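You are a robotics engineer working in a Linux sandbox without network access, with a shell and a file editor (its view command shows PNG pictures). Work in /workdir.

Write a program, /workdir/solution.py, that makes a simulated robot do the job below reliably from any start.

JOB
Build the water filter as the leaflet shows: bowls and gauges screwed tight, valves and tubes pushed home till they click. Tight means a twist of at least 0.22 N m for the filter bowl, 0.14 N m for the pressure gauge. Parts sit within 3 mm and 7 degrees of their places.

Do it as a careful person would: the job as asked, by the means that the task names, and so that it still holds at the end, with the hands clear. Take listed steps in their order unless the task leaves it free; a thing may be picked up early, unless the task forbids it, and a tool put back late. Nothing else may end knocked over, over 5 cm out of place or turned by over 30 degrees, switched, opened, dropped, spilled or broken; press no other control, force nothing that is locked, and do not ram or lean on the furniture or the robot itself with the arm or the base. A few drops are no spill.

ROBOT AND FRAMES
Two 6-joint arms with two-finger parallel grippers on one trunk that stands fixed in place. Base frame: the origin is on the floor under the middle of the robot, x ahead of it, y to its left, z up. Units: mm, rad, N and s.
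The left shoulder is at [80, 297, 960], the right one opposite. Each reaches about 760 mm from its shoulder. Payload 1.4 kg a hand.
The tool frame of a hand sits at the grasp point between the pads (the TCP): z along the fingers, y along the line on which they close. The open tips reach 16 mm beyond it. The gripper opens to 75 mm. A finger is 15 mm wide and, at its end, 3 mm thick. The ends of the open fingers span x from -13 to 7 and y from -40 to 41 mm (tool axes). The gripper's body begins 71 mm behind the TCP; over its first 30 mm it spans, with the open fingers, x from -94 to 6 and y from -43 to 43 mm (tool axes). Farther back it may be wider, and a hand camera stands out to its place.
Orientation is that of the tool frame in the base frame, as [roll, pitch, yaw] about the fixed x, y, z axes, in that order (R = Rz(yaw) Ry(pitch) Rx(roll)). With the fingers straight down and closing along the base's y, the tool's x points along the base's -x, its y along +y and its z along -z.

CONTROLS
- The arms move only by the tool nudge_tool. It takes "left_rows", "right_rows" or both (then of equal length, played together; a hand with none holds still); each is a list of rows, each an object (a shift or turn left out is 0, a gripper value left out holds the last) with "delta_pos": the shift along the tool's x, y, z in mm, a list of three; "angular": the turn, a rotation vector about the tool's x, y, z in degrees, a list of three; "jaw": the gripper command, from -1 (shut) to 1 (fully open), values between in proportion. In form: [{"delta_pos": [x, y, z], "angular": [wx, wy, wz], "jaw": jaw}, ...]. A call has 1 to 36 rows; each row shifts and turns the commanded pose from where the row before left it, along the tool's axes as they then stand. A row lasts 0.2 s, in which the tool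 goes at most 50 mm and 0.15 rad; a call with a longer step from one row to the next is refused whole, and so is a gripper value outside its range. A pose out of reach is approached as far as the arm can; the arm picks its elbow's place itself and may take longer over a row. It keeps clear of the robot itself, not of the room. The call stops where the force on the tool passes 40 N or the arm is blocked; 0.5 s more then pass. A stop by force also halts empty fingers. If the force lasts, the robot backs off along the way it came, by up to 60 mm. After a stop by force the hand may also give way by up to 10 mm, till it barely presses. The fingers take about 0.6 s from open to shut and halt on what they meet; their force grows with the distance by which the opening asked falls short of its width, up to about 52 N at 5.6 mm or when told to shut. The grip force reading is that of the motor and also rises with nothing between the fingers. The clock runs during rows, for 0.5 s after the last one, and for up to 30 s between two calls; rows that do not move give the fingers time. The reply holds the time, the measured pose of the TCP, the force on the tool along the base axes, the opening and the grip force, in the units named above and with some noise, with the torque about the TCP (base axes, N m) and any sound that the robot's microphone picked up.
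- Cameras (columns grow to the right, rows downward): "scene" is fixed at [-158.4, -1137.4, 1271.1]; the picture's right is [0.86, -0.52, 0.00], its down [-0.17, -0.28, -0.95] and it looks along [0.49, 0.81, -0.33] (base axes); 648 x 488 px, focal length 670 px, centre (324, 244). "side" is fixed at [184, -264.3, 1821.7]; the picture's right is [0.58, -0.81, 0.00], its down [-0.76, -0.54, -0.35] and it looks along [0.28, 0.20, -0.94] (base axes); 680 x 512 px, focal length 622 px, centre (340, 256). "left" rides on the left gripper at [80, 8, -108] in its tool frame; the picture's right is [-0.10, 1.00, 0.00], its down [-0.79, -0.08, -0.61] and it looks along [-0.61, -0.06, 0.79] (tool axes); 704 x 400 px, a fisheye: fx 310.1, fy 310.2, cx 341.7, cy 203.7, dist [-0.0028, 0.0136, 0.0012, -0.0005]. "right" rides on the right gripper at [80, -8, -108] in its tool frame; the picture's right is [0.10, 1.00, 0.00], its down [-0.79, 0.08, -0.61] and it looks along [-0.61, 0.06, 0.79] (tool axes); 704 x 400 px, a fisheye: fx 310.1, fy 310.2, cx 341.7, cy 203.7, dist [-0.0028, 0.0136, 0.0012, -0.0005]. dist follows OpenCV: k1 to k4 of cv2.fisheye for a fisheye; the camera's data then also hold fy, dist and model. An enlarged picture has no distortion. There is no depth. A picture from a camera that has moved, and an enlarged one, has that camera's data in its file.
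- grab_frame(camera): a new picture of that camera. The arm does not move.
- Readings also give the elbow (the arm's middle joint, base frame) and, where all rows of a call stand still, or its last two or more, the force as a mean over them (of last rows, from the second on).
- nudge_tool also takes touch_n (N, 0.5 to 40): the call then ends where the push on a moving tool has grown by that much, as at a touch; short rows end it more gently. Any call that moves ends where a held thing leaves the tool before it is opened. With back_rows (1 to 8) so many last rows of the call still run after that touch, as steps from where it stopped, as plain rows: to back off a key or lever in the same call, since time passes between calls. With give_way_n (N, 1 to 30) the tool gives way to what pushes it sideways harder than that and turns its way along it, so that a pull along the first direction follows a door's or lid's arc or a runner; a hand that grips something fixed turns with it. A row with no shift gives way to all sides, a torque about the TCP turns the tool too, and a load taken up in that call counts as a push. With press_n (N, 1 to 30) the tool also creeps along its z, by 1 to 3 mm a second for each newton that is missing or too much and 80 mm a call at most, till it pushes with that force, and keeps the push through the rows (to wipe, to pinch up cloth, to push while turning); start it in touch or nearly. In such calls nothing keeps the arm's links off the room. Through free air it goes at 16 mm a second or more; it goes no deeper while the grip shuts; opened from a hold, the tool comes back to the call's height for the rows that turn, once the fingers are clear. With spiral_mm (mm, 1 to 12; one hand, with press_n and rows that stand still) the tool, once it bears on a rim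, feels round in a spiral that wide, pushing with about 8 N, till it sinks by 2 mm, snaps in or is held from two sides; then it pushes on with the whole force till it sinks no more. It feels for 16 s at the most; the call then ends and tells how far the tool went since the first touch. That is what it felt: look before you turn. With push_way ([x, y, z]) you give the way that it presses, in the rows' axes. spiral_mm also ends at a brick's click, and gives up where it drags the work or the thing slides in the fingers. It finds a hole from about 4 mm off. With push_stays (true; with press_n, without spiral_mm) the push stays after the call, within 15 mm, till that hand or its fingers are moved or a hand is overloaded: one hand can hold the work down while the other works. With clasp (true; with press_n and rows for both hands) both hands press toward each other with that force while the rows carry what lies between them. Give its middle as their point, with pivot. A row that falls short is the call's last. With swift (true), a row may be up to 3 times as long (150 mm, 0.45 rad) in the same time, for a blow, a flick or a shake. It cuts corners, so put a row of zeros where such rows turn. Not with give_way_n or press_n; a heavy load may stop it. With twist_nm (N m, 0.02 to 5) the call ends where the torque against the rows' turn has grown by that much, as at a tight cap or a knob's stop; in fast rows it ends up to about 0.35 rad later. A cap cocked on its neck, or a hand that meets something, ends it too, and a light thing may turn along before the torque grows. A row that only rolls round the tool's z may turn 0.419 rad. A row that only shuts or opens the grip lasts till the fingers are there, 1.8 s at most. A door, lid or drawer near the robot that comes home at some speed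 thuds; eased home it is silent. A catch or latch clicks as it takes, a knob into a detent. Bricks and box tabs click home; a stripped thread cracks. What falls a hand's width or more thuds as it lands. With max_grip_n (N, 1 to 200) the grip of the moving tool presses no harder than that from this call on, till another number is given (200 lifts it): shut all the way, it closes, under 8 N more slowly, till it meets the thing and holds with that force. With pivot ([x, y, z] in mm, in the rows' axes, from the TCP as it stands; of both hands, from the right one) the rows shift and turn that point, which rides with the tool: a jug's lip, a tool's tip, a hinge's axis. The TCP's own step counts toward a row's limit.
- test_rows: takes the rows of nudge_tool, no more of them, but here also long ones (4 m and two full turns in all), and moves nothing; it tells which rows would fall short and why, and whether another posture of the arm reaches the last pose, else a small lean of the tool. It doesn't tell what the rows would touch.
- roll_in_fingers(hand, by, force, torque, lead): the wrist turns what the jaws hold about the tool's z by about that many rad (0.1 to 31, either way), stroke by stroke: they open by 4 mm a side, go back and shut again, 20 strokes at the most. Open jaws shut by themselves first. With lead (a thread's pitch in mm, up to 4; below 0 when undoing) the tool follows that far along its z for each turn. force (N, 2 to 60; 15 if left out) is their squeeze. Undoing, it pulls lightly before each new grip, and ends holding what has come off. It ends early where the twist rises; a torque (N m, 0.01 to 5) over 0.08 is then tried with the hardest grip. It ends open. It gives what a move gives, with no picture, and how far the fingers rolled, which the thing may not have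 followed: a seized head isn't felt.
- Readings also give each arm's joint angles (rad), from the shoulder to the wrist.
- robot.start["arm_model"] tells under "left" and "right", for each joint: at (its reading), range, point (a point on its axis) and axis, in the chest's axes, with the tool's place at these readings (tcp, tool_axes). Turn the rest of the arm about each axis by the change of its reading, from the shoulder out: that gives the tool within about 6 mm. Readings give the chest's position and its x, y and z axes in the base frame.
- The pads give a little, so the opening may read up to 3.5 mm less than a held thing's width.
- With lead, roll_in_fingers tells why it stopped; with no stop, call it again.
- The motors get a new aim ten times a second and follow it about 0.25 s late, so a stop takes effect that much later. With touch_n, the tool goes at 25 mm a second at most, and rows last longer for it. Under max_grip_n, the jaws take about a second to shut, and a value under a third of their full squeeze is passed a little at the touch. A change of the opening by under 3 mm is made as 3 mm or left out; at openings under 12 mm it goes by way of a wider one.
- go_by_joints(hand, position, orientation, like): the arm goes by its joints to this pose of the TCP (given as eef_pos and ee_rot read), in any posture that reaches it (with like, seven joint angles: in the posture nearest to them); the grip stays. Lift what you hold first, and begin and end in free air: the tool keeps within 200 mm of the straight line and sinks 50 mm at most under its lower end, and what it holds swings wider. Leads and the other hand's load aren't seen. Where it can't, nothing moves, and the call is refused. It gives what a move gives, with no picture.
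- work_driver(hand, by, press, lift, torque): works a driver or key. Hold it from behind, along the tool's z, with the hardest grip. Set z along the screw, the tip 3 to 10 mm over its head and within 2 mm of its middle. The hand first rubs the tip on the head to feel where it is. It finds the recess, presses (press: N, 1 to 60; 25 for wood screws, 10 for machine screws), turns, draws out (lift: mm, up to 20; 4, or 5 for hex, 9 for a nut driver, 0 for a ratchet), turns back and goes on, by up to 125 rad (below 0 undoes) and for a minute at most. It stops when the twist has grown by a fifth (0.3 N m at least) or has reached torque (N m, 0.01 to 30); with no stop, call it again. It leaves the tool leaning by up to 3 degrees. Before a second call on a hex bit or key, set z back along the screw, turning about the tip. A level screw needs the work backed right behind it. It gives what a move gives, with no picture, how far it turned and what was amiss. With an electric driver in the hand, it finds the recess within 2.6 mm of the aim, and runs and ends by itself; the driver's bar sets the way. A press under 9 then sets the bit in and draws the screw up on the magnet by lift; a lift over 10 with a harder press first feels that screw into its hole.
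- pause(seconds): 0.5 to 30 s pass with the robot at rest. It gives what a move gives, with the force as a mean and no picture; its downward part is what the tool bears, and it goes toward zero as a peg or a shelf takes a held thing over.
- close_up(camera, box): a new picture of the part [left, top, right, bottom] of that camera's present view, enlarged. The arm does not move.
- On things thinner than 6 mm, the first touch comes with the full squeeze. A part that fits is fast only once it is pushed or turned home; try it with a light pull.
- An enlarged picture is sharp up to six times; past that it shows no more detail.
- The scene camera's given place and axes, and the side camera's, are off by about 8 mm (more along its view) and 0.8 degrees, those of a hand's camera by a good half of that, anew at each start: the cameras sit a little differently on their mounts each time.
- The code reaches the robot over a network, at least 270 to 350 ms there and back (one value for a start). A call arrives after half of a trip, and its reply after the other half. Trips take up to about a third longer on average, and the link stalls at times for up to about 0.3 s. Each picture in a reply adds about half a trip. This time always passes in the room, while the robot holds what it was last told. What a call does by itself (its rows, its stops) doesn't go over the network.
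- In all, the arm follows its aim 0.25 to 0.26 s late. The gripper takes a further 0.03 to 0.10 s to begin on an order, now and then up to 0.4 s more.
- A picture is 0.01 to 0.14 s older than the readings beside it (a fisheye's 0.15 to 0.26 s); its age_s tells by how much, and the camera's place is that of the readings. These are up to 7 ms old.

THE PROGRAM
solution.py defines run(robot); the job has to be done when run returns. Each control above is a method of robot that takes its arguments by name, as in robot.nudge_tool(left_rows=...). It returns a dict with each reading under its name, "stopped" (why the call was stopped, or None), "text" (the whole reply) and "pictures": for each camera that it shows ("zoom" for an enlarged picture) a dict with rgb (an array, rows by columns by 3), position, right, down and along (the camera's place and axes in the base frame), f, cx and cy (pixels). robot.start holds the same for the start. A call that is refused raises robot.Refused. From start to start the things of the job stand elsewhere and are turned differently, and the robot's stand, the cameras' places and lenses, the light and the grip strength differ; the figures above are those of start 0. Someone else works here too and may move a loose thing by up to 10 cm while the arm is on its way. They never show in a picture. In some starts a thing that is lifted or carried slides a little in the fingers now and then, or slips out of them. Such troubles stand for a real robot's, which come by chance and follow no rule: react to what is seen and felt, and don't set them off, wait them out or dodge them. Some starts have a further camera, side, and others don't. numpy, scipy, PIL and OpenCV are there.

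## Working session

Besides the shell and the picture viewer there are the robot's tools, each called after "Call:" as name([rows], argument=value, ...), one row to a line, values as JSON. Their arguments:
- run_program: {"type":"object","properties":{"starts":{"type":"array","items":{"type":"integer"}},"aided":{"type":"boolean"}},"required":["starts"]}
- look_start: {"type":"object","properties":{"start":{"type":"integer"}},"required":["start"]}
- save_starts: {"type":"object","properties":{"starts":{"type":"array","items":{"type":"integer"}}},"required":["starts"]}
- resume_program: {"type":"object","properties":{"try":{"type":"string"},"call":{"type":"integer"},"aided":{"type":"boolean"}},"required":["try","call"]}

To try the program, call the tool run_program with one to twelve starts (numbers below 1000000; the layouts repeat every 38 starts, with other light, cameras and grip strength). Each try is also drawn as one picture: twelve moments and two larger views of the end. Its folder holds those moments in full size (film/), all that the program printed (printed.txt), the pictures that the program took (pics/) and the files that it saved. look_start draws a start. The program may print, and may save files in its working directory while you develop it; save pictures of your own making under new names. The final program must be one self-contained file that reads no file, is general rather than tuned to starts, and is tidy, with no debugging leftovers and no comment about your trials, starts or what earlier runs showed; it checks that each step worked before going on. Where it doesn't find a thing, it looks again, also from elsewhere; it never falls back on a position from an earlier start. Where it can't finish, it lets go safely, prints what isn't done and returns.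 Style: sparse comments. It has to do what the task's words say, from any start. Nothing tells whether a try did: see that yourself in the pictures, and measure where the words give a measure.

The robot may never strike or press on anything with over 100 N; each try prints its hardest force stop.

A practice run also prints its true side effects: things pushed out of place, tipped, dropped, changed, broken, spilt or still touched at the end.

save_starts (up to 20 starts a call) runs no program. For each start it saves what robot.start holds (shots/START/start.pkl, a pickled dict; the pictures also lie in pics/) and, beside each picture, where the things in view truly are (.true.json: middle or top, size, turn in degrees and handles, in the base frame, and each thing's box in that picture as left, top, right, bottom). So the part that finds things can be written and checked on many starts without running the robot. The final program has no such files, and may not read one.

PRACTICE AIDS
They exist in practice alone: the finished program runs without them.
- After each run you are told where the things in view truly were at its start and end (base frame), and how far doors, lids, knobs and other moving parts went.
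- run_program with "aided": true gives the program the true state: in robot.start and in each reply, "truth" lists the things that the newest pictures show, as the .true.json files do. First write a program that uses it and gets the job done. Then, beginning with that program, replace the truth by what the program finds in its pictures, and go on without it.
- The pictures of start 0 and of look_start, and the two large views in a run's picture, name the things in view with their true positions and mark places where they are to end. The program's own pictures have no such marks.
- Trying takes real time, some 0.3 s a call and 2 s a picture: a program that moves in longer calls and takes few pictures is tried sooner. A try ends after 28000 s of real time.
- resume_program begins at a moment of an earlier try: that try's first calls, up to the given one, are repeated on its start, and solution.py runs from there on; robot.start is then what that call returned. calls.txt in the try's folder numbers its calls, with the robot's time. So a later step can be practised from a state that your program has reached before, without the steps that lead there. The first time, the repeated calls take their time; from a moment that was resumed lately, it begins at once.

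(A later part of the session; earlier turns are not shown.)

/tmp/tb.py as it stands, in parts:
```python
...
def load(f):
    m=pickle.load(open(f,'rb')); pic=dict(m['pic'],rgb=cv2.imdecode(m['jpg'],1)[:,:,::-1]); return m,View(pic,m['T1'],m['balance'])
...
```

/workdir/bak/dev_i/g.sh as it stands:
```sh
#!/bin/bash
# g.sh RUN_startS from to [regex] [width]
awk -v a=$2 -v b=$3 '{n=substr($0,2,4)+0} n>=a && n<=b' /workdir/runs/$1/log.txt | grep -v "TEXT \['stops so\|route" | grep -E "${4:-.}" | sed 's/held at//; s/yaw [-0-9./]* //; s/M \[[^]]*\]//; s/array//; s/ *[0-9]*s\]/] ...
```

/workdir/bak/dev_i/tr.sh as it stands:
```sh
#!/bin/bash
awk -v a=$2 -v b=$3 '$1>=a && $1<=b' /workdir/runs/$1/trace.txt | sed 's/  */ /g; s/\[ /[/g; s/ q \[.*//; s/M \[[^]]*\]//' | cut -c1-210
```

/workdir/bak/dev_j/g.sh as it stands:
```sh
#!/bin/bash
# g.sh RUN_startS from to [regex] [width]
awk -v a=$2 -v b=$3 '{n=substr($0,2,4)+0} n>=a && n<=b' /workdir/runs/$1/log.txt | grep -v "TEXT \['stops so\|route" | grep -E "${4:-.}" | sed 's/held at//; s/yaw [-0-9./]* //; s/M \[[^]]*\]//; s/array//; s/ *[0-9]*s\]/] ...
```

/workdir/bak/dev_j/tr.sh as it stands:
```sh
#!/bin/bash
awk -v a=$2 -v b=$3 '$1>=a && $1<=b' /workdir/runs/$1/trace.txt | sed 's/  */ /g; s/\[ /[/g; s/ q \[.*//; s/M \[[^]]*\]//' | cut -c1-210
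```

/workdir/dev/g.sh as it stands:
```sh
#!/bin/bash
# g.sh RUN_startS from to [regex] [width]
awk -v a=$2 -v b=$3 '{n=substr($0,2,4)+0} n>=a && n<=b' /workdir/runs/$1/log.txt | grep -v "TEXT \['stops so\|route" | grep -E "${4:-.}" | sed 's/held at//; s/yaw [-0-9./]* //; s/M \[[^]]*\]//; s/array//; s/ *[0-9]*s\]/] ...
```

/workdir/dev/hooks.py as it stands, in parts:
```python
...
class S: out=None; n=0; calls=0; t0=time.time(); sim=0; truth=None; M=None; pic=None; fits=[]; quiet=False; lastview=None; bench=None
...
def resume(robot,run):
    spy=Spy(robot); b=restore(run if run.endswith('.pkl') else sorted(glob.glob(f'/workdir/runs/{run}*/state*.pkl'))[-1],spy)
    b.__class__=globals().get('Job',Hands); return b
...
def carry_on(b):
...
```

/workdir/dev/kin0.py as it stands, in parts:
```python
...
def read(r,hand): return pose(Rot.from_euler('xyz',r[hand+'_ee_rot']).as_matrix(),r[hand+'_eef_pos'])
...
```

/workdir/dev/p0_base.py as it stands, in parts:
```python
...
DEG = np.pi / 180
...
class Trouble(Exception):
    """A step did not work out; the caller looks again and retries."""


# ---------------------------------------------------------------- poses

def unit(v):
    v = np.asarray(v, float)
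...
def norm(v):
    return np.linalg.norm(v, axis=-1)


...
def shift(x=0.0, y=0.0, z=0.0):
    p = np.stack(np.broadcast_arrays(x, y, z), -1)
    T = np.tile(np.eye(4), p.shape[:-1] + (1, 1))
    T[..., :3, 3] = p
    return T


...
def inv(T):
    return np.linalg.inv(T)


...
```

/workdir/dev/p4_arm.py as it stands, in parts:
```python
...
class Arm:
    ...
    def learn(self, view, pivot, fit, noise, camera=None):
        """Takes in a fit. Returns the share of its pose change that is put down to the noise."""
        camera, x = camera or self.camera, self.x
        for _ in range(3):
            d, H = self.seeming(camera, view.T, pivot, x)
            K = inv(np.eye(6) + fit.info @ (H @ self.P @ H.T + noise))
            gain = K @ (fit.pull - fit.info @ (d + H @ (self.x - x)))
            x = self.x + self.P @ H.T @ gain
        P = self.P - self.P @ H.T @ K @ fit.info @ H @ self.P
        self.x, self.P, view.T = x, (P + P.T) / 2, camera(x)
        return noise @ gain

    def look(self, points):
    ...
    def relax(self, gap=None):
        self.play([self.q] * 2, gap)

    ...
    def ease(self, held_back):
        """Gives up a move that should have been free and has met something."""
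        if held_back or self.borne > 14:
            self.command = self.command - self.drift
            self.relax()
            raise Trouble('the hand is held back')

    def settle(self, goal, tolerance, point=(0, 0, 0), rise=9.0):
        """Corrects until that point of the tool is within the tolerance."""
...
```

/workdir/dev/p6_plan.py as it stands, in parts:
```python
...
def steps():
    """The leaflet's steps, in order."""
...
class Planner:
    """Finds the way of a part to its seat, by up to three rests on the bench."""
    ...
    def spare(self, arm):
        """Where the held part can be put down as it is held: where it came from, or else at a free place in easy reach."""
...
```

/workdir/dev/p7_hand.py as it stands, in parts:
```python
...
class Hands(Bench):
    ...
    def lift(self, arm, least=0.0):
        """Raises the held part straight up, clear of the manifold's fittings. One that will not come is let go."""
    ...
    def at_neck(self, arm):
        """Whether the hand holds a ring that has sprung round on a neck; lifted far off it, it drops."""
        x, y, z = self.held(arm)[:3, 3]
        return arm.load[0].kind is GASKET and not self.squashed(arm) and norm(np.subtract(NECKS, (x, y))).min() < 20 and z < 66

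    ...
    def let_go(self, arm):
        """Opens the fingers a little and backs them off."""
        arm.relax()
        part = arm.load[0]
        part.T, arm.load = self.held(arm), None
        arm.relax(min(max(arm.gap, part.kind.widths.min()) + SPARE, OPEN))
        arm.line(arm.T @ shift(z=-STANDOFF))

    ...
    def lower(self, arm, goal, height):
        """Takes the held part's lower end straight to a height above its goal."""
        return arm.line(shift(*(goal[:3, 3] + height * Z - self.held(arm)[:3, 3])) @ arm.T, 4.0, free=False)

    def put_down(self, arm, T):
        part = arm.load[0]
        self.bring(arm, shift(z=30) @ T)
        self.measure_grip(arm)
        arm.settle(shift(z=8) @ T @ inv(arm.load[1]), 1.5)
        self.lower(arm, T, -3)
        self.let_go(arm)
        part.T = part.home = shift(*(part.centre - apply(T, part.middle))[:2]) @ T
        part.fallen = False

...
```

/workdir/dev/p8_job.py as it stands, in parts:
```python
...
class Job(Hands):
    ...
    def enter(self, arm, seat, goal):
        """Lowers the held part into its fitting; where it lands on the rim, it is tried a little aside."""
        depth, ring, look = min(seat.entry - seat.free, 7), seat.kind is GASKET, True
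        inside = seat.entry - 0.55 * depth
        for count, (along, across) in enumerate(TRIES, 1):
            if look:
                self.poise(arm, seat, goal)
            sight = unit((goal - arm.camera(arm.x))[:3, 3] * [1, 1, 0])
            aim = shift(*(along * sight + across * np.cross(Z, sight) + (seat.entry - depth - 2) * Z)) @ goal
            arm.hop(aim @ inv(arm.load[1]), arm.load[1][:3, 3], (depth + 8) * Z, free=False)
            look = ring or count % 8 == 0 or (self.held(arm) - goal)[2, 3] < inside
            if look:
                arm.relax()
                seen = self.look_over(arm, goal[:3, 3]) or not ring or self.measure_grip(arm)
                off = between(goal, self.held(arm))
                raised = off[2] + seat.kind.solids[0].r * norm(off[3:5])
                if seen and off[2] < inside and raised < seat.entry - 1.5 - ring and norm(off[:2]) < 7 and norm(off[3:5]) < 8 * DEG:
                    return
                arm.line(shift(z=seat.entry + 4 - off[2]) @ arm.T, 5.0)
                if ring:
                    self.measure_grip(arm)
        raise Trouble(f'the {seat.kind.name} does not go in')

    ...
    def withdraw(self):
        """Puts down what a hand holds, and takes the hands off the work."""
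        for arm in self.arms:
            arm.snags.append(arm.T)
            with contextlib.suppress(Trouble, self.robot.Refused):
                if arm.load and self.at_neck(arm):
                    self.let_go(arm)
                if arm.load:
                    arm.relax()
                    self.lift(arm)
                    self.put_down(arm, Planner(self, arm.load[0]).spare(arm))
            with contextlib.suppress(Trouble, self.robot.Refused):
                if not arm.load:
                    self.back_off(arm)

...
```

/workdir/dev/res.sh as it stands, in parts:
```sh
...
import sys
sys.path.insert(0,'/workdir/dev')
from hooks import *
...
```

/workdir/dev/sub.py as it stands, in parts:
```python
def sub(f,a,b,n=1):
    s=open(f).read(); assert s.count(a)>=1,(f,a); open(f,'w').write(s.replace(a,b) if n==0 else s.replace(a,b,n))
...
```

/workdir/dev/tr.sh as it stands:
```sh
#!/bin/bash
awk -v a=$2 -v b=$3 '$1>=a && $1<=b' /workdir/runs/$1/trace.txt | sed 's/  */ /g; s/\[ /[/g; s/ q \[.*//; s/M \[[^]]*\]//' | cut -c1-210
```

```bash
cd /workdir; dev/g.sh 075_start96 140 180 . 190; dev/tr.sh 075_start96 146 157; dev/g.sh 075_start97 170 200 . 190; dev/g.sh 075_start229 1280 1300 . 190; dev/tr.sh 075_start229 1284 1294
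```

```text
[ 142] see inlet valve True (([132.4, 399.4, 8.5]), 'err [2.8 3.2 1.6] tilt 90.4/90')
[ 142] see sediment cartridge True (([173.4, 291.8, 42.8]), 'err [-1.6 1.8 0.8] tilt 0.2/0')
[ 142] plan sediment cartridge at [173. 292. 43.] c3.0 left h55 t45 0 seat 0.2s
[ 144] see sediment cartridge True (([174.9, 290.4, 41.9]), 'err [-0.1 0.4 -0.1] tilt 0.3/0')
[ 145] see sediment cartridge True (([175.1, 290.6, 41.9]), 'err [ 0.1 0.6 -0.1] tilt 0.4/0')
[ 149] grip F [-1.8 -0.5 4.1] gap 33.2 grip 54.1
[ 151] see_held 0.6510416666666666 [172.1 291.8 20.9] lean [ 1.2 -0.3] err [-0.1 0.6 -0.6] tilt 1.2/1
[ 151] see_held 0.65625 [172. 291.8 20.9] lean [ 1.2 -0.3] err [-0.1 0.6 -0.6] tilt 1.2/1
[ 155] TROUBLE Trouble the hand is held back
[ 160] see_held 0.0 [171.6 273.9 34.4] lean [1.2 1.8] err [-1.5 -0.8 24.9] tilt 2.1/3
[ 160] see_held 0.0 [171.6 273.9 34.4] lean [1.2 1.8] err [-1.5 -0.8 24.9] tilt 2.1/3
[ 163] TROUBLE Trouble no sediment cartridge can be taken
[ 166] see_held 0.0 [171.2 288.7 38.3] lean [ 1.3 -0.4] err [-0.8 0.4 25.8] tilt 1.4/2
[ 166] see_held 0.0 [171.2 288.7 38.3] lean [ 1.3 -0.4] err [-0.8 0.4 25.8] tilt 1.4/2
[ 170] plan carbon cartridge at [-28. 239. 44.] c2.8 left h55 t30 0 seat 0.8s
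[ 172] see polishing cartridge True (([-34.4, 357.2, 43.9]), 'err [-0.4 -2.8 1.9] tilt 0.4/0')
[ 172] see gauge False 
[ 172] see carbon cartridge False 
[ 172] plan carbon cartridge at [-28. 239. 44.] c2.8 left h55 t30 0 seat 0.8s
[ 174] see carbon cartridge False 
[ 174] TROUBLE Trouble the carbon cartridge is not as it was
[ 177] see_held 0.0 [173.6 290.1 43.9] lean [ 0.6 -0.4] err [245. -16.2 68.4] tilt 0.7/90
[ 177] see_held 0.0 [173.6 290.1 43.9] lean [ 0.6 -0.4] err [245. -16.2 68.4] tilt 0.7/90
146 l follow<line<settle 7 at [164.7 292.1 65. ] moved [25.7 1.1 -27.5 0.1 0.5 0.3] short [-2.9 -1.3 -1.3 -0.2 0.6 0.3] F [-10. 0.2 1.8]  gap 48.0 grip 0.1 room 15.2
147 l follow<line<settle 4 at [173.5 291.5 55.3] moved [8.8 -0.7 -9.7 -0.1 0.3 -0.1] short [-1.5 -1.3 -1.6 -0.4 0.4 0.3] F [-9.7 -0.5 1.9]  gap 48.0 grip 0.1 room 14.7
148 l grip<take<place 1 at [173.3 291.5 55. ] moved [-0.1 0. -0.3 0. -0. 0. ] short [-1.4 -0.3 -1.4 -0.4 0.5 0.3] F [-1.1 -0.1 2. ]  gap 33.2 grip 53.8 room 14.7
149 l grip<take<place 2 at [173.3 291.5 55. ] moved [0. 0. 0. 0. 0. 0.] short [-1.4 -0.5 -1.4 -0.4 0.5 0.3] F [-1.8 -0.5 4.1]  gap 33.2 grip 54.1 room 14.7
150 l follow<line<lift 7 at [171.5 291.6 77.3] moved [-1.8 0.1 22.2 0.1 1. 0. ] short [0.4 -0.2 7.4 -0.1 -0.5 -0.1] F [-0.8 0. -4. ]  gap 33.2 grip 53.7 room 14.7
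153 l follow<travel<bring 37 at [11.6 91.8 145.9] moved [-159.9 -199.8 68.6 2.4 -2.4 1.3] short [-2.2 -11.1 0.9 -3.2 0.5 -0.6] F [8.1 -1.3 -1.4]  gap 32.8 grip 54.2 room 25.0
154 l follow<line<settle 5 at [11.5 90.8 141.3] moved [-0.1 -1. -4.6 -0.3 -0.5 -0.1] short [-4. -12.6 -5.8 -3.2 1.6 -1.1] F [2.4 5.6 2.7]  gap 32.8 grip 53.7 room 25.0
155 l relax<ease<settle 2 at [11.7 91.8 141.3] moved [0.2 1. 0. 0.2 -0.3 0.2] short [-0.3 -1. -0.3 -0.2 0.3 -0.2] F [5.8 0.6 -1.2]  gap 32.8 grip 53.6 room 25.0
156 l relax<withdraw<attempt 2 at [11.4 92. 140.8] moved [-0.3 0.2 -0.5 0. -0.1 0.1] short [0.3 -0.2 0.3 0. 0.1 -0.1] F [1. 3. -3.3]  gap 32.8 grip 53.3 room 25.0
157 l follow<line<lift 7 at [7.4 86.2 167.8] moved [-4. -5.8 27. -1.7 1.3 -1.1] short [2.8 6.9 3.4 2. -1. 1.1] F [0.4 -0.2 -4. ]  gap 32.8 grip 54.5 room 25.0
[ 173] grip F [-10. -4.9 0.2] gap 54.2 grip 24.6
[ 175] see_held 0.9716981132075472 [ 7.4 -1.2 46.5] lean [-1.2 -0.8] err [ 0.3 -0.2 -0.5] tilt 1.4/2
[ 178] see_held 0.9858156028368794 [10.9 0.8 55.3] lean [-1.2 -0.9] err [ 0.9 -0.3 -0.7] tilt 1.5/2
[ 179] peck [-0.2 -0.6 -1.2 0.2 -0.1 -0.1] el 0.64 F [-2.9 -2. 1.6] gap 54.2 grip 24.1
[ 181] see_held 0.9560439560439561 [ 8.6 0. 35. ] lean [-8.3 -4.7] err [ 0.2 -0.2 -1. ] tilt 9.6/10
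[ 183] see_held 0.9867549668874173 [ 5.3 -1.8 57.6] lean [-7.9 -4.5] err [ 1.9 0.9 -1.4] tilt 9.2/9
[ 183] TROUBLE Trouble the place is out of reach
[ 197] check gasket False [ -4.1 -3.6 13.1 16.2 -24.9 0. ] TRUE [ 3. -4. 46.] tilt 30 want [ 8.5 0. 33. ]
[ 197] plan gasket at [ 3. -4. 46.] c9.8 right h3 t25 30 seat 1.1s
[ 200] see gasket True (([ 3.2, -5. , 45.6]), 'err [ 0.2 -1. -0.4] tilt 29.7/30')
[ 200] plan gasket at [ 3. -5. 46.] c9.8 right h3 t25 30 seat 1.1s
[1282] see outlet valve True (([ -69.8, -129. , 8.7]), 'err [-0.8 -1.2 1.8] tilt 89.9/90')
[1282] plan outlet valve at [ -70. -129. 9.] c19.4 right h42 t60 135 rest [-100. -280. 0.] 1 4.1s
[1284] see outlet valve True (([ -71.3, -129.2, 9. ]), 'err [-2.4 -1.5 2. ] tilt 90.3/90')
[1285] see outlet valve True (([ -71.5, -129.2, 9. ]), 'err [-2.5 -1.5 1.9] tilt 90.3/90')
[1292] TROUBLE Trouble the hand is held back
[1295] plan outlet valve at [ -71. -129. 9.] c15.5 right h42 t-90 315 rest [-106. -280. 13.] 0 7.4s
[1297] see outlet valve True (([ -69.8, -127.9, 8.9]), 'err [-0.8 -0.2 1.8] tilt 90.1/90')
[1297] plan outlet valve at [ -70. -128. 9.] c21.0 right h42 t-90 315 rest [-173. -342. 13.] 0 25.1s
[1299] see outlet valve True (([ -70.3, -130.4, 8.8]), 'err [-1.3 -2.6 1.8] tilt 90.0/90')
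1286 r follow<line<settle 7 at [-83.4 -159.8 36.2] moved [10.3 14.9 -22.3 1. -1.6 0.2] short [1.7 -0.2 -1.4 -0.1 -0.3 -0.6] F [-5. -1.5 2.5]  gap 40.2 grip 0.0 room 1.8
1287 r hop<settle<reach_in 9 at [-85. -158.7 33.8] moved [3.6 3.7 -6.1 0.3 -0.4 -0.2] short [2.6 -0.3 -0. -0.2 -0.2 -0.5] F [-1.9 -0.2 2.2]  gap 40.2 grip 0.0 room 3.4
1288 r follow<line<settle 4 at [-83.5 -151.8 24.2] moved [1.5 6.9 -9.6 0.1 0.4 0.3] short [4.7 -0.3 -2.2 -0.4 -0.7 -0.8] F [-7.5 -5.4 7.8]  gap 40.2 grip 0.3 room 1.7
1289 r hop<settle<reach_in 9 at [-83.1 -152.9 23.3] moved [2. 2.6 -4.8 0.3 0.3 -0.2] short [4.9 -0. -1.9 -0.6 -0.9 -0.7] F [-8.3 -7.3 10.3]  gap 40.2 grip 0.4 room 1.3
1290 r hop<settle<reach_in 9 at [-82.9 -152.8 23.4] moved [2.4 2.5 -5.1 0.1 0.1 -0.1] short [3.8 1. -1.2 -0.1 -0.7 -0.5] F [-7.6 -9.3 13.9]  gap 40.0 grip 0.0 room 1.2
1291 r hop<settle<reach_in 9 at [-82.5 -152.8 23. ] moved [2.6 2.8 -5.1 0.2 0.3 -0.1] short [3.9 0.1 -1.5 -0.3 -0.8 -0.7] F [-7.8 -11.4 15. ]  gap 39.8 grip 0.1 room 0.9
1292 r relax<ease<settle 2 at [-82.5 -152.4 23.9] moved [-0.1 0.4 0.9 0.4 -0. 0. ] short [-0. 0.1 -1.2 -0.4 0. 0. ] F [2.6 -3.2 3.7]  gap 39.8 grip 0.1 room 1.0
1293 l relax<back_off<withdraw 2 at [-331.9 363.6 358.2] moved [-1.3 0.2 -0. 0.1 -0.1 0.1] short [1.3 -0.1 0. -0.1 0.1 -0.1] F [2.3 1.5 3.4]  gap 38.8 grip 0.0 room 25.0
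1294 r relax<back_off<withdraw 2 at [-82.6 -152.4 24. ] moved [-0. -0. 0. 0. -0. 0.] short [0. 0.1 -0.1 -0. 0.1 -0. ] F [2.6 -2. 2.9]  gap 40.0 grip 0.0 room 0.9
```

```bash
cd /workdir/dev; cat > /tmp/e2.py <<'E'
import sys; sys.path.insert(0,'/workdir/dev')
from sub import sub
sub('/workdir/dev/p0_base.py','''    """A step did not work out; the caller looks again and retries."""
''','''    """A step did not work out; the caller looks again and retries."""


class HeldBack(Trouble):
    """A move that should have been free has met something."""
''')
sub('/workdir/dev/p4_arm.py','''        """Gives up a move that should have been free and has met something."""
''','')
sub('/workdir/dev/p4_arm.py',"raise Trouble('the hand is held back')","raise HeldBack('the hand is held back')")
sub('/workdir/dev/p7_hand.py','''        arm.settle(shift(z=8) @ T @ inv(arm.load[1]), 1.5)
        self.lower(arm, T, -3)
''','''        # a part that has slid unseen meets the bench early
        with contextlib.suppress(HeldBack):
            arm.settle(shift(z=8) @ T @ inv(arm.load[1]), 1.5)
            self.lower(arm, T, -3)
''')
sub('/workdir/dev/p8_job.py','''            with contextlib.suppress(Trouble, self.robot.Refused):
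                if arm.load and self.at_neck(arm):
                    self.let_go(arm)
                if arm.load:
                    arm.relax()
                    self.lift(arm)
                    self.put_down(arm, Planner(self, arm.load[0]).spare(arm))
''','''            for _ in range(3):
                with contextlib.suppress(Trouble, self.robot.Refused):
                    if arm.load and self.at_neck(arm):
                        self.let_go(arm)
                    if arm.load:
                        arm.relax()
                        self.lift(arm)
                        self.put_down(arm, Planner(self, arm.load[0]).spare(arm))
''')
sub('/workdir/dev/p8_job.py',"and norm(off[3:5]) < 8 * DEG:","and norm(off[3:5]) < (8 + 5 * ring) * DEG:")
E
python3 /tmp/e2.py; cd ..; ls runs/075_start96/state01*; dev/g.sh 075_start96 175 230 . 170 | head -40; dev/tr.sh 075_start96 157 182
```

```text
runs/075_start96/state0100.pkl
runs/075_start96/state0114.pkl
runs/075_start96/state0126.pkl
runs/075_start96/state0139.pkl
runs/075_start96/state0153.pkl
runs/075_start96/state0155.pkl
runs/075_start96/state0163.pkl
runs/075_start96/state0170.pkl
runs/075_start96/state0174.pkl
runs/075_start96/state0184.pkl
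runs/075_start96/state0188.pkl
[ 177] see_held 0.0 [173.6 290.1 43.9] lean [ 0.6 -0.4] err [245. -16.2 68.4] tilt 0.7/90
[ 177] see_held 0.0 [173.6 290.1 43.9] lean [ 0.6 -0.4] err [245. -16.2 68.4] tilt 0.7/90
[ 181] lower to -3.0 got [ 0. 0.4 -4.8] F [-10.3 0.3 2.1] gap 47.8 grip 0.1
[ 184] put sediment cartridge [173.1 291.1 41.9]
[ 191] see carbon cartridge True (([-27.8, 237.4, 44. ]), 'err [-2.8 0.4 2. ] tilt 0.3/0')
[ 191] plan carbon cartridge at [-28. 237. 44.] c2.8 left h55 t30 30 seat 0.9s
[ 193] see polishing cartridge True (([-35.9, 359.5, 44.2]), 'err [-1.9 -1.5 2.2] tilt 0.6/0')
[ 193] see gauge False 
[ 193] see carbon cartridge True (([-26.4, 237.4, 44.2]), 'err [-1.4 0.4 2.2] tilt 0.1/0')
[ 193] plan carbon cartridge at [-26. 237. 44.] c2.8 left h55 t30 30 seat 0.7s
[ 195] see carbon cartridge True (([-26.6, 236.5, 43.3]), 'err [-1.6 -0.5 1.3] tilt 0.3/0')
[ 197] see carbon cartridge True (([-26.2, 236.9, 43.2]), 'err [-1.2 -0.1 1.2] tilt 0.3/0')
[ 201] grip F [-5.1 1.4 2. ] gap 34.0 grip 54.1
[ 203] see_held 0.8470588235294118 [-28.3 237.3 26. ] lean [ 1.2 -0.6] err [-1.4 -1.1 -0.5] tilt 1.3/1
[ 203] see_held 0.8470588235294118 [-28.3 237.3 26. ] lean [ 1.2 -0.6] err [-1.4 -1.1 -0.6] tilt 1.4/1
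[ 206] see_held 0.8549019607843137 [ 9.3 0.6 81.3] lean [ 0. -0.1] err [1.3 0.5 0.8] tilt 0.1/0
[ 206] see_held 0.8549019607843137 [ 9.3 0.6 81.3] lean [ 0. -0.1] err [1.3 0.5 0.8] tilt 0.1/0
[ 208] see_held 0.8385416666666666 [ 8.8 0.1 70.8] lean [0. 0.] err [ 0.8 1.1 -0.7] tilt 0.0/0
[ 209] peck [-0.3 -0.4 -0.9 0.1 0.2 0. ] el 1.01 F [1.1 0.6 1.2] gap 34.0 grip 53.1
[ 211] see_held 0.8557213930348259 [ 7.8 0. 53.2] lean [ 0.3 -0.2] err [ 0.1 0.9 -0.3] tilt 0.4/0
[ 211] entered carbon cartridge 7 calls
[ 212] lower to -3.0 got [-0.6 -0. -1. ] F [-10.2 7.8 6. ] gap 34.0 grip 54.1
[ 213] push 6.0 z 49.1 F [-9.3 6.4 0.9] gap 34.0 grip 53.6
[ 217] check carbon cartridge True [0. 0. 0. 0. 0. 0.] TRUE [ 8. -1. 92.] tilt 0 want [ 8.5 0. 91.9]
[ 222] see sediment cartridge False 
[ 225] see sediment cartridge False 
157 l follow<line<lift 7 at [7.4 86.2 167.8] moved [-4. -5.8 27. -1.7 1.3 -1.1] short [2.8 6.9 3.4 2. -1. 1.1] F [0.4 -0.2 -4. ]  gap 32.8 grip 54.5 room 25.0
159 l follow<travel<bring 38 at [171.1 275.8 90.8] moved [163.6 189.6 -77. -2.7 2. -1.8] short [0.4 14.9 8.6 3. -0.5 1.1] F [-12.2 1.8 -0.1]  gap 32.8 grip 53.9 room 6.3
161 l follow<line<settle 7 at [187.1 284. 80.2] moved [16. 8.2 -10.6 1.3 -5. 1.1] short [-12.5 7.1 -17. 1.5 3.5 -0. ] F [-1.5 -0.5 10.2]  gap 32.8 grip 54.3 room 8.4
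162 l relax<ease<settle 2 at [189. 283.4 81.9] moved [2. -0.5 1.8 -0.1 -0.7 -0. ] short [-2. 1.8 -2.3 0.2 0.7 0.2] F [3.2 0.3 2.4]  gap 32.8 grip 54.1 room 8.1
163 r relax<back_off<withdraw 2 at [-283.8 -430.2 354.7] moved [-0.5 0.3 -0.2 0.1 0.2 -0.2] short [-0.2 -0.6 0.4 -0.2 -0.2 -0. ] F [-2.8 2.2 -3.6]  gap 69.0 grip 0.0 room 25.0
164 l relax<withdraw<attempt 2 at [189.2 283.2 81.9] moved [0.2 -0.2 -0. -0.1 -0.1 -0. ] short [-0.2 0.6 -0.1 0.1 0.1 0.1] F [-5.3 -0.2 1.4]  gap 32.8 grip 54.4 room 8.0
165 l follow<travel<bring 6 at [170.8 288.4 94.7] moved [-18.4 5.2 12.8 1.1 5.9 0.2] short [1.3 2.3 7.3 0.6 -1. -0.2] F [-3. -0.7 -3.1]  gap 32.8 grip 54.5 room 11.1
167 l follow<line<settle 7 at [184.6 288.8 80.3] moved [13.8 0.5 -14.4 -0.2 -4.7 0. ] short [-9.8 1.9 -16. 0.5 3. -0.2] F [-4.3 -1. 9.1]  gap 32.8 grip 53.7 room 12.1
168 l follow<line<settle 5 at [184.6 289.7 78.5] moved [0. 0.8 -1.8 -0. 0.1 0.1] short [-13.9 1.8 -18.1 0.7 4.1 -0.2] F [-8.6 0.5 14. ]  gap 32.8 grip 53.9 room 13.0
169 l relax<ease<settle 2 at [186.4 289.3 81.6] moved [1.8 -0.4 3.1 -0.2 -0.7 -0.1] short [-2. 0.5 -4.2 0.2 0.8 0.1] F [3.7 -0.8 2.4]  gap 32.8 grip 53.8 room 12.9
170 r relax<back_off<withdraw 2 at [-283.7 -430.4 354.9] moved [0.1 -0.1 0.2 -0. -0.1 0. ] short [-0.2 0.2 -0.4 0.1 0.1 0. ] F [-1.6 0.4 -1. ]  gap 69.0 grip 0.0 room 25.0
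171 l follow<travel<face 32 at [-21.6 269.8 171.5] moved [-208. -19.5 89.9 -18.8 40.9 13.3] short [0.1 -2.2 3.8 -0.7 -0.7 0.3] F [8.9 0.7 -0.2]  gap 32.8 grip 53.7 room 25.0
173 l follow<travel<come_to 20 at [-52.9 238.7 102.6] moved [-31.1 -31.2 -68.5 15.4 -22. -15.8] short [1.4 2.7 -2.7 0.7 -0.4 0. ] F [-2.4 0.3 2.6]  gap 47.8 grip 0.1 room 25.0
175 l relax<withdraw<attempt 2 at [-53. 238.2 102.7] moved [-0.2 -0.6 0.1 -0.1 -0. -0.1] short [0.2 0.7 -0.1 0.1 -0. 0.1] F [-2.6 0.8 0.6]  gap 47.8 grip 0.0 room 25.0
176 l follow<travel<bring 32 at [172.5 289.8 100.3] moved [225.6 51.7 -2.4 1.3 -14.7 0.3] short [2.2 -1.1 0.5 -0. -0.9 0.2] F [-9.9 1.7 0.4]  gap 47.8 grip 0.0 room 12.6
178 l follow<line<settle 7 at [175.9 290.9 64. ] moved [3.4 1.1 -36.3 -0. -1.2 0.1] short [-1.2 -0.9 -0.8 0.1 0.3 -0.9] F [2.8 0. 2.2]  gap 47.8 grip 0.1 room 13.8
179 l hop<settle<put_down 9 at [176.6 290.8 66.7] moved [3.6 -0.2 -4.7 -0. -0.7 0.1] short [-2.3 -0.2 -4.1 0.1 0.3 -0.8] F [0.3 -0.2 1.9]  gap 47.8 grip 0.0 room 13.7
180 l hop<settle<put_down 9 at [174.2 290.8 64.5] moved [0.7 -0.1 -7.5 -0. -0.2 -0.1] short [0.5 -0.9 -1.2 0.1 -0.2 -0.7] F [0.4 0.5 2. ]  gap 47.8 grip 0.1 room 13.7
181 l follow<line<lower 6 at [173.3 291.1 50.9] moved [-0.8 0.2 -13.6 0. 0. 0.1] short [1. -0.1 1.1 -0.1 -0.3 -0. ] F [-10.3 0.3 2.1]  gap 47.8 grip 0.1 room 13.8
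182 l relax<let_go<put_down 2 at [171.5 291.1 48.3] moved [-1.8 0.1 -2.5 0. 0.3 0. ] short [1.8 0. 2.3 -0. -0.3 -0. ] F [4. 0.7 -0.1]  gap 47.8 grip 0.1 room 13.9
```

```bash
cd /workdir; ls runs/075_start96/rec | awk '$1>="0140" && $1<="0170"' | tr '\n' ' '; OMP_NUM_THREADS=1 python3 dev/show.py 075_start96 2 0.8 145r 151r 160r 166r
```

```text
0142.pkl 0144.pkl 0145.pkl 0151.pkl 0160.pkl 0166.pkl 
```

View /tmp/m.png

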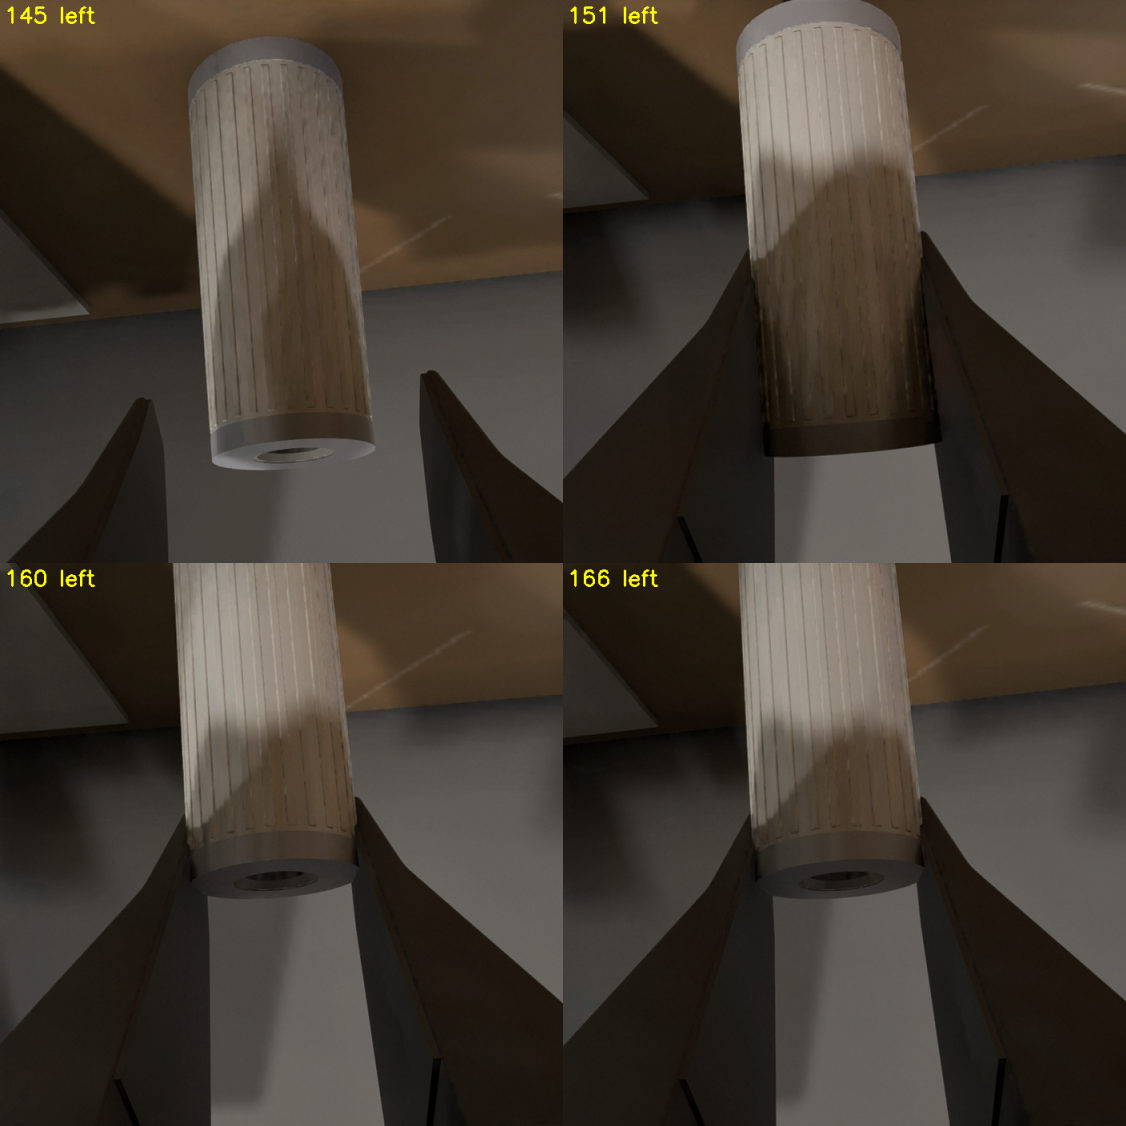

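```bash
cd /workdir; cat > solution.py <<'G'
import sys
sys.path.insert(0,'/workdir/dev')
from hooks import *
def run(robot):
    b=resume(robot,'/workdir/runs/075_start96/state0155.pkl'); S.quiet=True
    b.steps=[b.steps[0],b.steps[1][:1]]
    b.withdraw()
    carry_on(b)
G
```

```text
(no output)
```

Call:
resume_program(try="075_start96", call=155, aided=true)

```text
start 96: the program ran to its end; ended at 428 s after 48 calls; force stops 0; side effects: none; picture: runs/079_start96/film.png
truly, at the start (base frame, mm): bowl gasket middle [365.0, 73.0, 755.0], turned -90.0 degrees; sediment cartridge middle [690.0, 275.0, 782.0], turned -107.0 degrees; bowl gasket middle [365.0, -15.0, 755.0], turned -90.0 degrees; carbon cartridge middle [489.0, 223.0, 782.0], turned 91.0 degrees; bowl gasket middle [365.0, -103.0, 755.0], turned -90.0 degrees; polishing cartridge middle [481.0, 345.0, 782.0], turned 43.0 degrees; filter bowl middle [625.0, -312.0, 767.0], turned -169.0 degrees; filter bowl middle [436.0, -223.0, 767.0], turned 98.0 degrees; filter bowl middle [521.0, -490.0, 767.0], turned -177.0 degrees; pressure gauge middle [372.0, 445.0, 757.0], turned 44.0 degrees; inlet valve middle [639.0, 377.0, 751.0], turned -139.0 degrees; inlet tube middle [442.0, -380.0, 781.0], turned -90.0 degrees; pressure gauge middle [331.0, 205.0, 757.0], turned -98.0 degrees; outlet valve middle [315.0, -502.0, 751.0], turned -115.0 degrees; outlet tube middle [498.0, -380.0, 781.0], turned -90.0 degrees
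truly, at the end (base frame, mm): bowl gasket middle [523.0, 64.0, 773.0], turned 0.0 degrees; sediment cartridge middle [524.0, 65.0, 832.0], turned -40.0 degrees; bowl gasket middle [523.0, -15.0, 773.0], turned -123.0 degrees; carbon cartridge middle [489.0, 223.0, 782.0], turned 91.0 degrees; bowl gasket middle [523.0, -95.0, 773.0], turned -60.0 degrees; polishing cartridge middle [481.0, 345.0, 782.0], turned 43.0 degrees; filter bowl middle [625.0, -312.0, 767.0], turned -169.0 degrees; filter bowl middle [436.0, -223.0, 767.0], turned 98.0 degrees; filter bowl middle [521.0, -490.0, 767.0], turned -177.0 degrees; pressure gauge middle [372.0, 445.0, 757.0], turned 44.0 degrees; inlet valve middle [639.0, 377.0, 751.0], turned -139.0 degrees; inlet tube middle [442.0, -380.0, 781.0], turned -90.0 degrees; pressure gauge middle [331.0, 205.0, 757.0], turned -98.0 degrees; outlet valve middle [315.0, -502.0, 751.0], turned -115.0 degrees; outlet tube middle [498.0, -380.0, 781.0], turned -90.0 degrees
```

```bash
cd /workdir; ls; ls dev bak; cat dev/build.sh; cat dev/devsol.sh; wc -l dev/p*.py
```

```text
__pycache__
bak
dev
lm.py
mont.py
pics
runs
shots
solution.py
start0
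tab.py
bak:
dev_a
dev_b
dev_c
dev_d
dev_e
dev_f
dev_g
dev_h
dev_i
dev_j
dev_k
solution_061.py

dev:
__pycache__
a1.py
ba0.py
ba1.py
ba2.py
build.sh
c1.py
c2.py
c3.py
c4.py
cams006.pkl
cov.py
devsol.sh
dips.py
dl.py
droptest.py
dv.py
e1.py
e2.py
e3.py
ev.py
f1.py
f2.py
f3.py
f4.py
g.sh
g3.py
g4.py
g5.py
geo.py
gm.py
gm2.py
gm3.py
gm4.py
gr.py
gt2.py
hooks.py
k1.py
kc.py
kc2.py
kc_fn.py
kin0.py
lg.sh
p0_base.py
p1_vision.py
p2_kin.py
p3_things.py
p4_arm.py
p5_bench.py
p6_plan.py
p7_hand.py
p8_job.py
pl1.py
pl10.py
pl11.py
pl2.py
pl3.py
pl4.py
pl5.py
pl6.py
pl7.py
pl8.py
pl9.py
q1.py
r1.py
r2.py
rec.py
res.sh
rg.py
seetest.py
seetest2.py
show.py
sub.py
sv.py
sv2.py
sv3.py
sv4.py
t1.py
tr.py
tr.sh
v1.py
v2.py
vt1.py
vt2.py
vt3.py
vt4.py
wb.py
yaws.py
#!/bin/bash
cat /workdir/dev/p[0-8]*.py > /workdir/solution.py; wc -l /workdir/solution.py
#!/bin/bash
cat > /workdir/solution.py <<'F'
import sys
sys.path.insert(0,'/workdir/dev')
from hooks import *
def run(robot): whole(robot)
F
   107 dev/p0_base.py
   347 dev/p1_vision.py
    56 dev/p2_kin.py
   163 dev/p3_things.py
   246 dev/p4_arm.py
   363 dev/p5_bench.py
   245 dev/p6_plan.py
   177 dev/p7_hand.py
   275 dev/p8_job.py
    38 dev/pl1.py
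    20 dev/pl10.py
    20 dev/pl11.py
    16 dev/pl2.py
     6 dev/pl3.py
    12 dev/pl4.py
     6 dev/pl5.py
    28 dev/pl6.py
    19 dev/pl7.py
    26 dev/pl8.py
    14 dev/pl9.py
  2184 total
```

```bash
cd /workdir; dev/build.sh; python -c "import ast;ast.parse(open('solution.py').read())"; cp solution.py bak/solution_080.py; sed -n 1,110p solution.py; grep -n "open(\|truth\|pickle\|imwrite" solution.py
```

```text
1979 /workdir/solution.py
"""Builds the water filter: gaskets, cartridges, bowls, gauges, valves, tubes. Units are mm, rad and N."""
import collections
import contextlib
import copy
import functools
import itertools

import cv2
import numpy as np
from scipy.spatial import ConvexHull
from scipy.spatial.transform import Rotation

DEG = np.pi / 180
X, Y, Z = np.eye(3)
BENCH_X, BENCH_Y = (-255, 295), (-550, 550)


class Trouble(Exception):
    """A step did not work out; the caller looks again and retries."""


class HeldBack(Trouble):
    """A move that should have been free has met something."""


# ---------------------------------------------------------------- poses

def unit(v):
    v = np.asarray(v, float)
    return v / np.maximum(np.linalg.norm(v, axis=-1, keepdims=True), 1e-12)


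def norm(v):
    return np.linalg.norm(v, axis=-1)


def wrap(a):
    return (a + np.pi) % (2 * np.pi) - np.pi


def shift(x=0.0, y=0.0, z=0.0):
    p = np.stack(np.broadcast_arrays(x, y, z), -1)
    T = np.tile(np.eye(4), p.shape[:-1] + (1, 1))
    T[..., :3, 3] = p
    return T


def turn(axis, a):
    a = np.asarray(a, float)
    i, j = (axis + 1) % 3, (axis + 2) % 3
    T = np.tile(np.eye(4), a.shape + (1, 1))
    T[..., i, i] = T[..., j, j] = np.cos(a)
    T[..., j, i], T[..., i, j] = np.sin(a), -np.sin(a)
    return T


def rx(a):
    return turn(0, a)


def ry(a):
    return turn(1, a)


def rz(a):
    return turn(2, a)


def inv(T):
    return np.linalg.inv(T)


def apply(T, p):
    return np.asarray(p, float) @ np.swapaxes(T[..., :3, :3], -1, -2) + (T[:3, 3] if T.ndim == 2 else T[..., None, :3, 3])


def motion(d, pivot=(0, 0, 0)):
    """The pose change of a shift d[:3] and a rotation vector d[3:] about the pivot."""
    T = np.tile(np.eye(4), d.shape[:-1] + (1, 1))
    T[..., :3, :3] = Rotation.from_rotvec(d[..., 3:]).as_matrix()
    T[..., :3, 3] = d[..., :3] + pivot - T[..., :3, :3] @ pivot
    return T


def between(A, B):
    """Shift and rotation vector, in outer axes, that take pose A to pose B."""
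    turned = Rotation.from_matrix(B[..., :3, :3] @ np.swapaxes(A[..., :3, :3], -1, -2))
    return np.concatenate([B[..., :3, 3] - A[..., :3, 3], turned.as_rotvec()], -1)


def moved(T, d):
    return motion(np.asarray(d, float), T[:3, 3]) @ T


def spread(mm, deg, axes=None):
    """Covariance of a pose change, from standard deviations along the given axes."""
    S = np.diag(np.r_[np.broadcast_to(mm, 3), np.broadcast_to(deg, 3) * DEG] ** 2.0)
    if axes is None:
        return S
    B = np.kron(np.eye(2), axes[:3, :3])
    return B @ S @ B.T


def grid(*axes):
    return [a.ravel() for a in np.meshgrid(*axes, indexing='ij')]


# ---------------------------------------------------------------- shapes

# log(red / green), log(blue / green), log(brightness)
```

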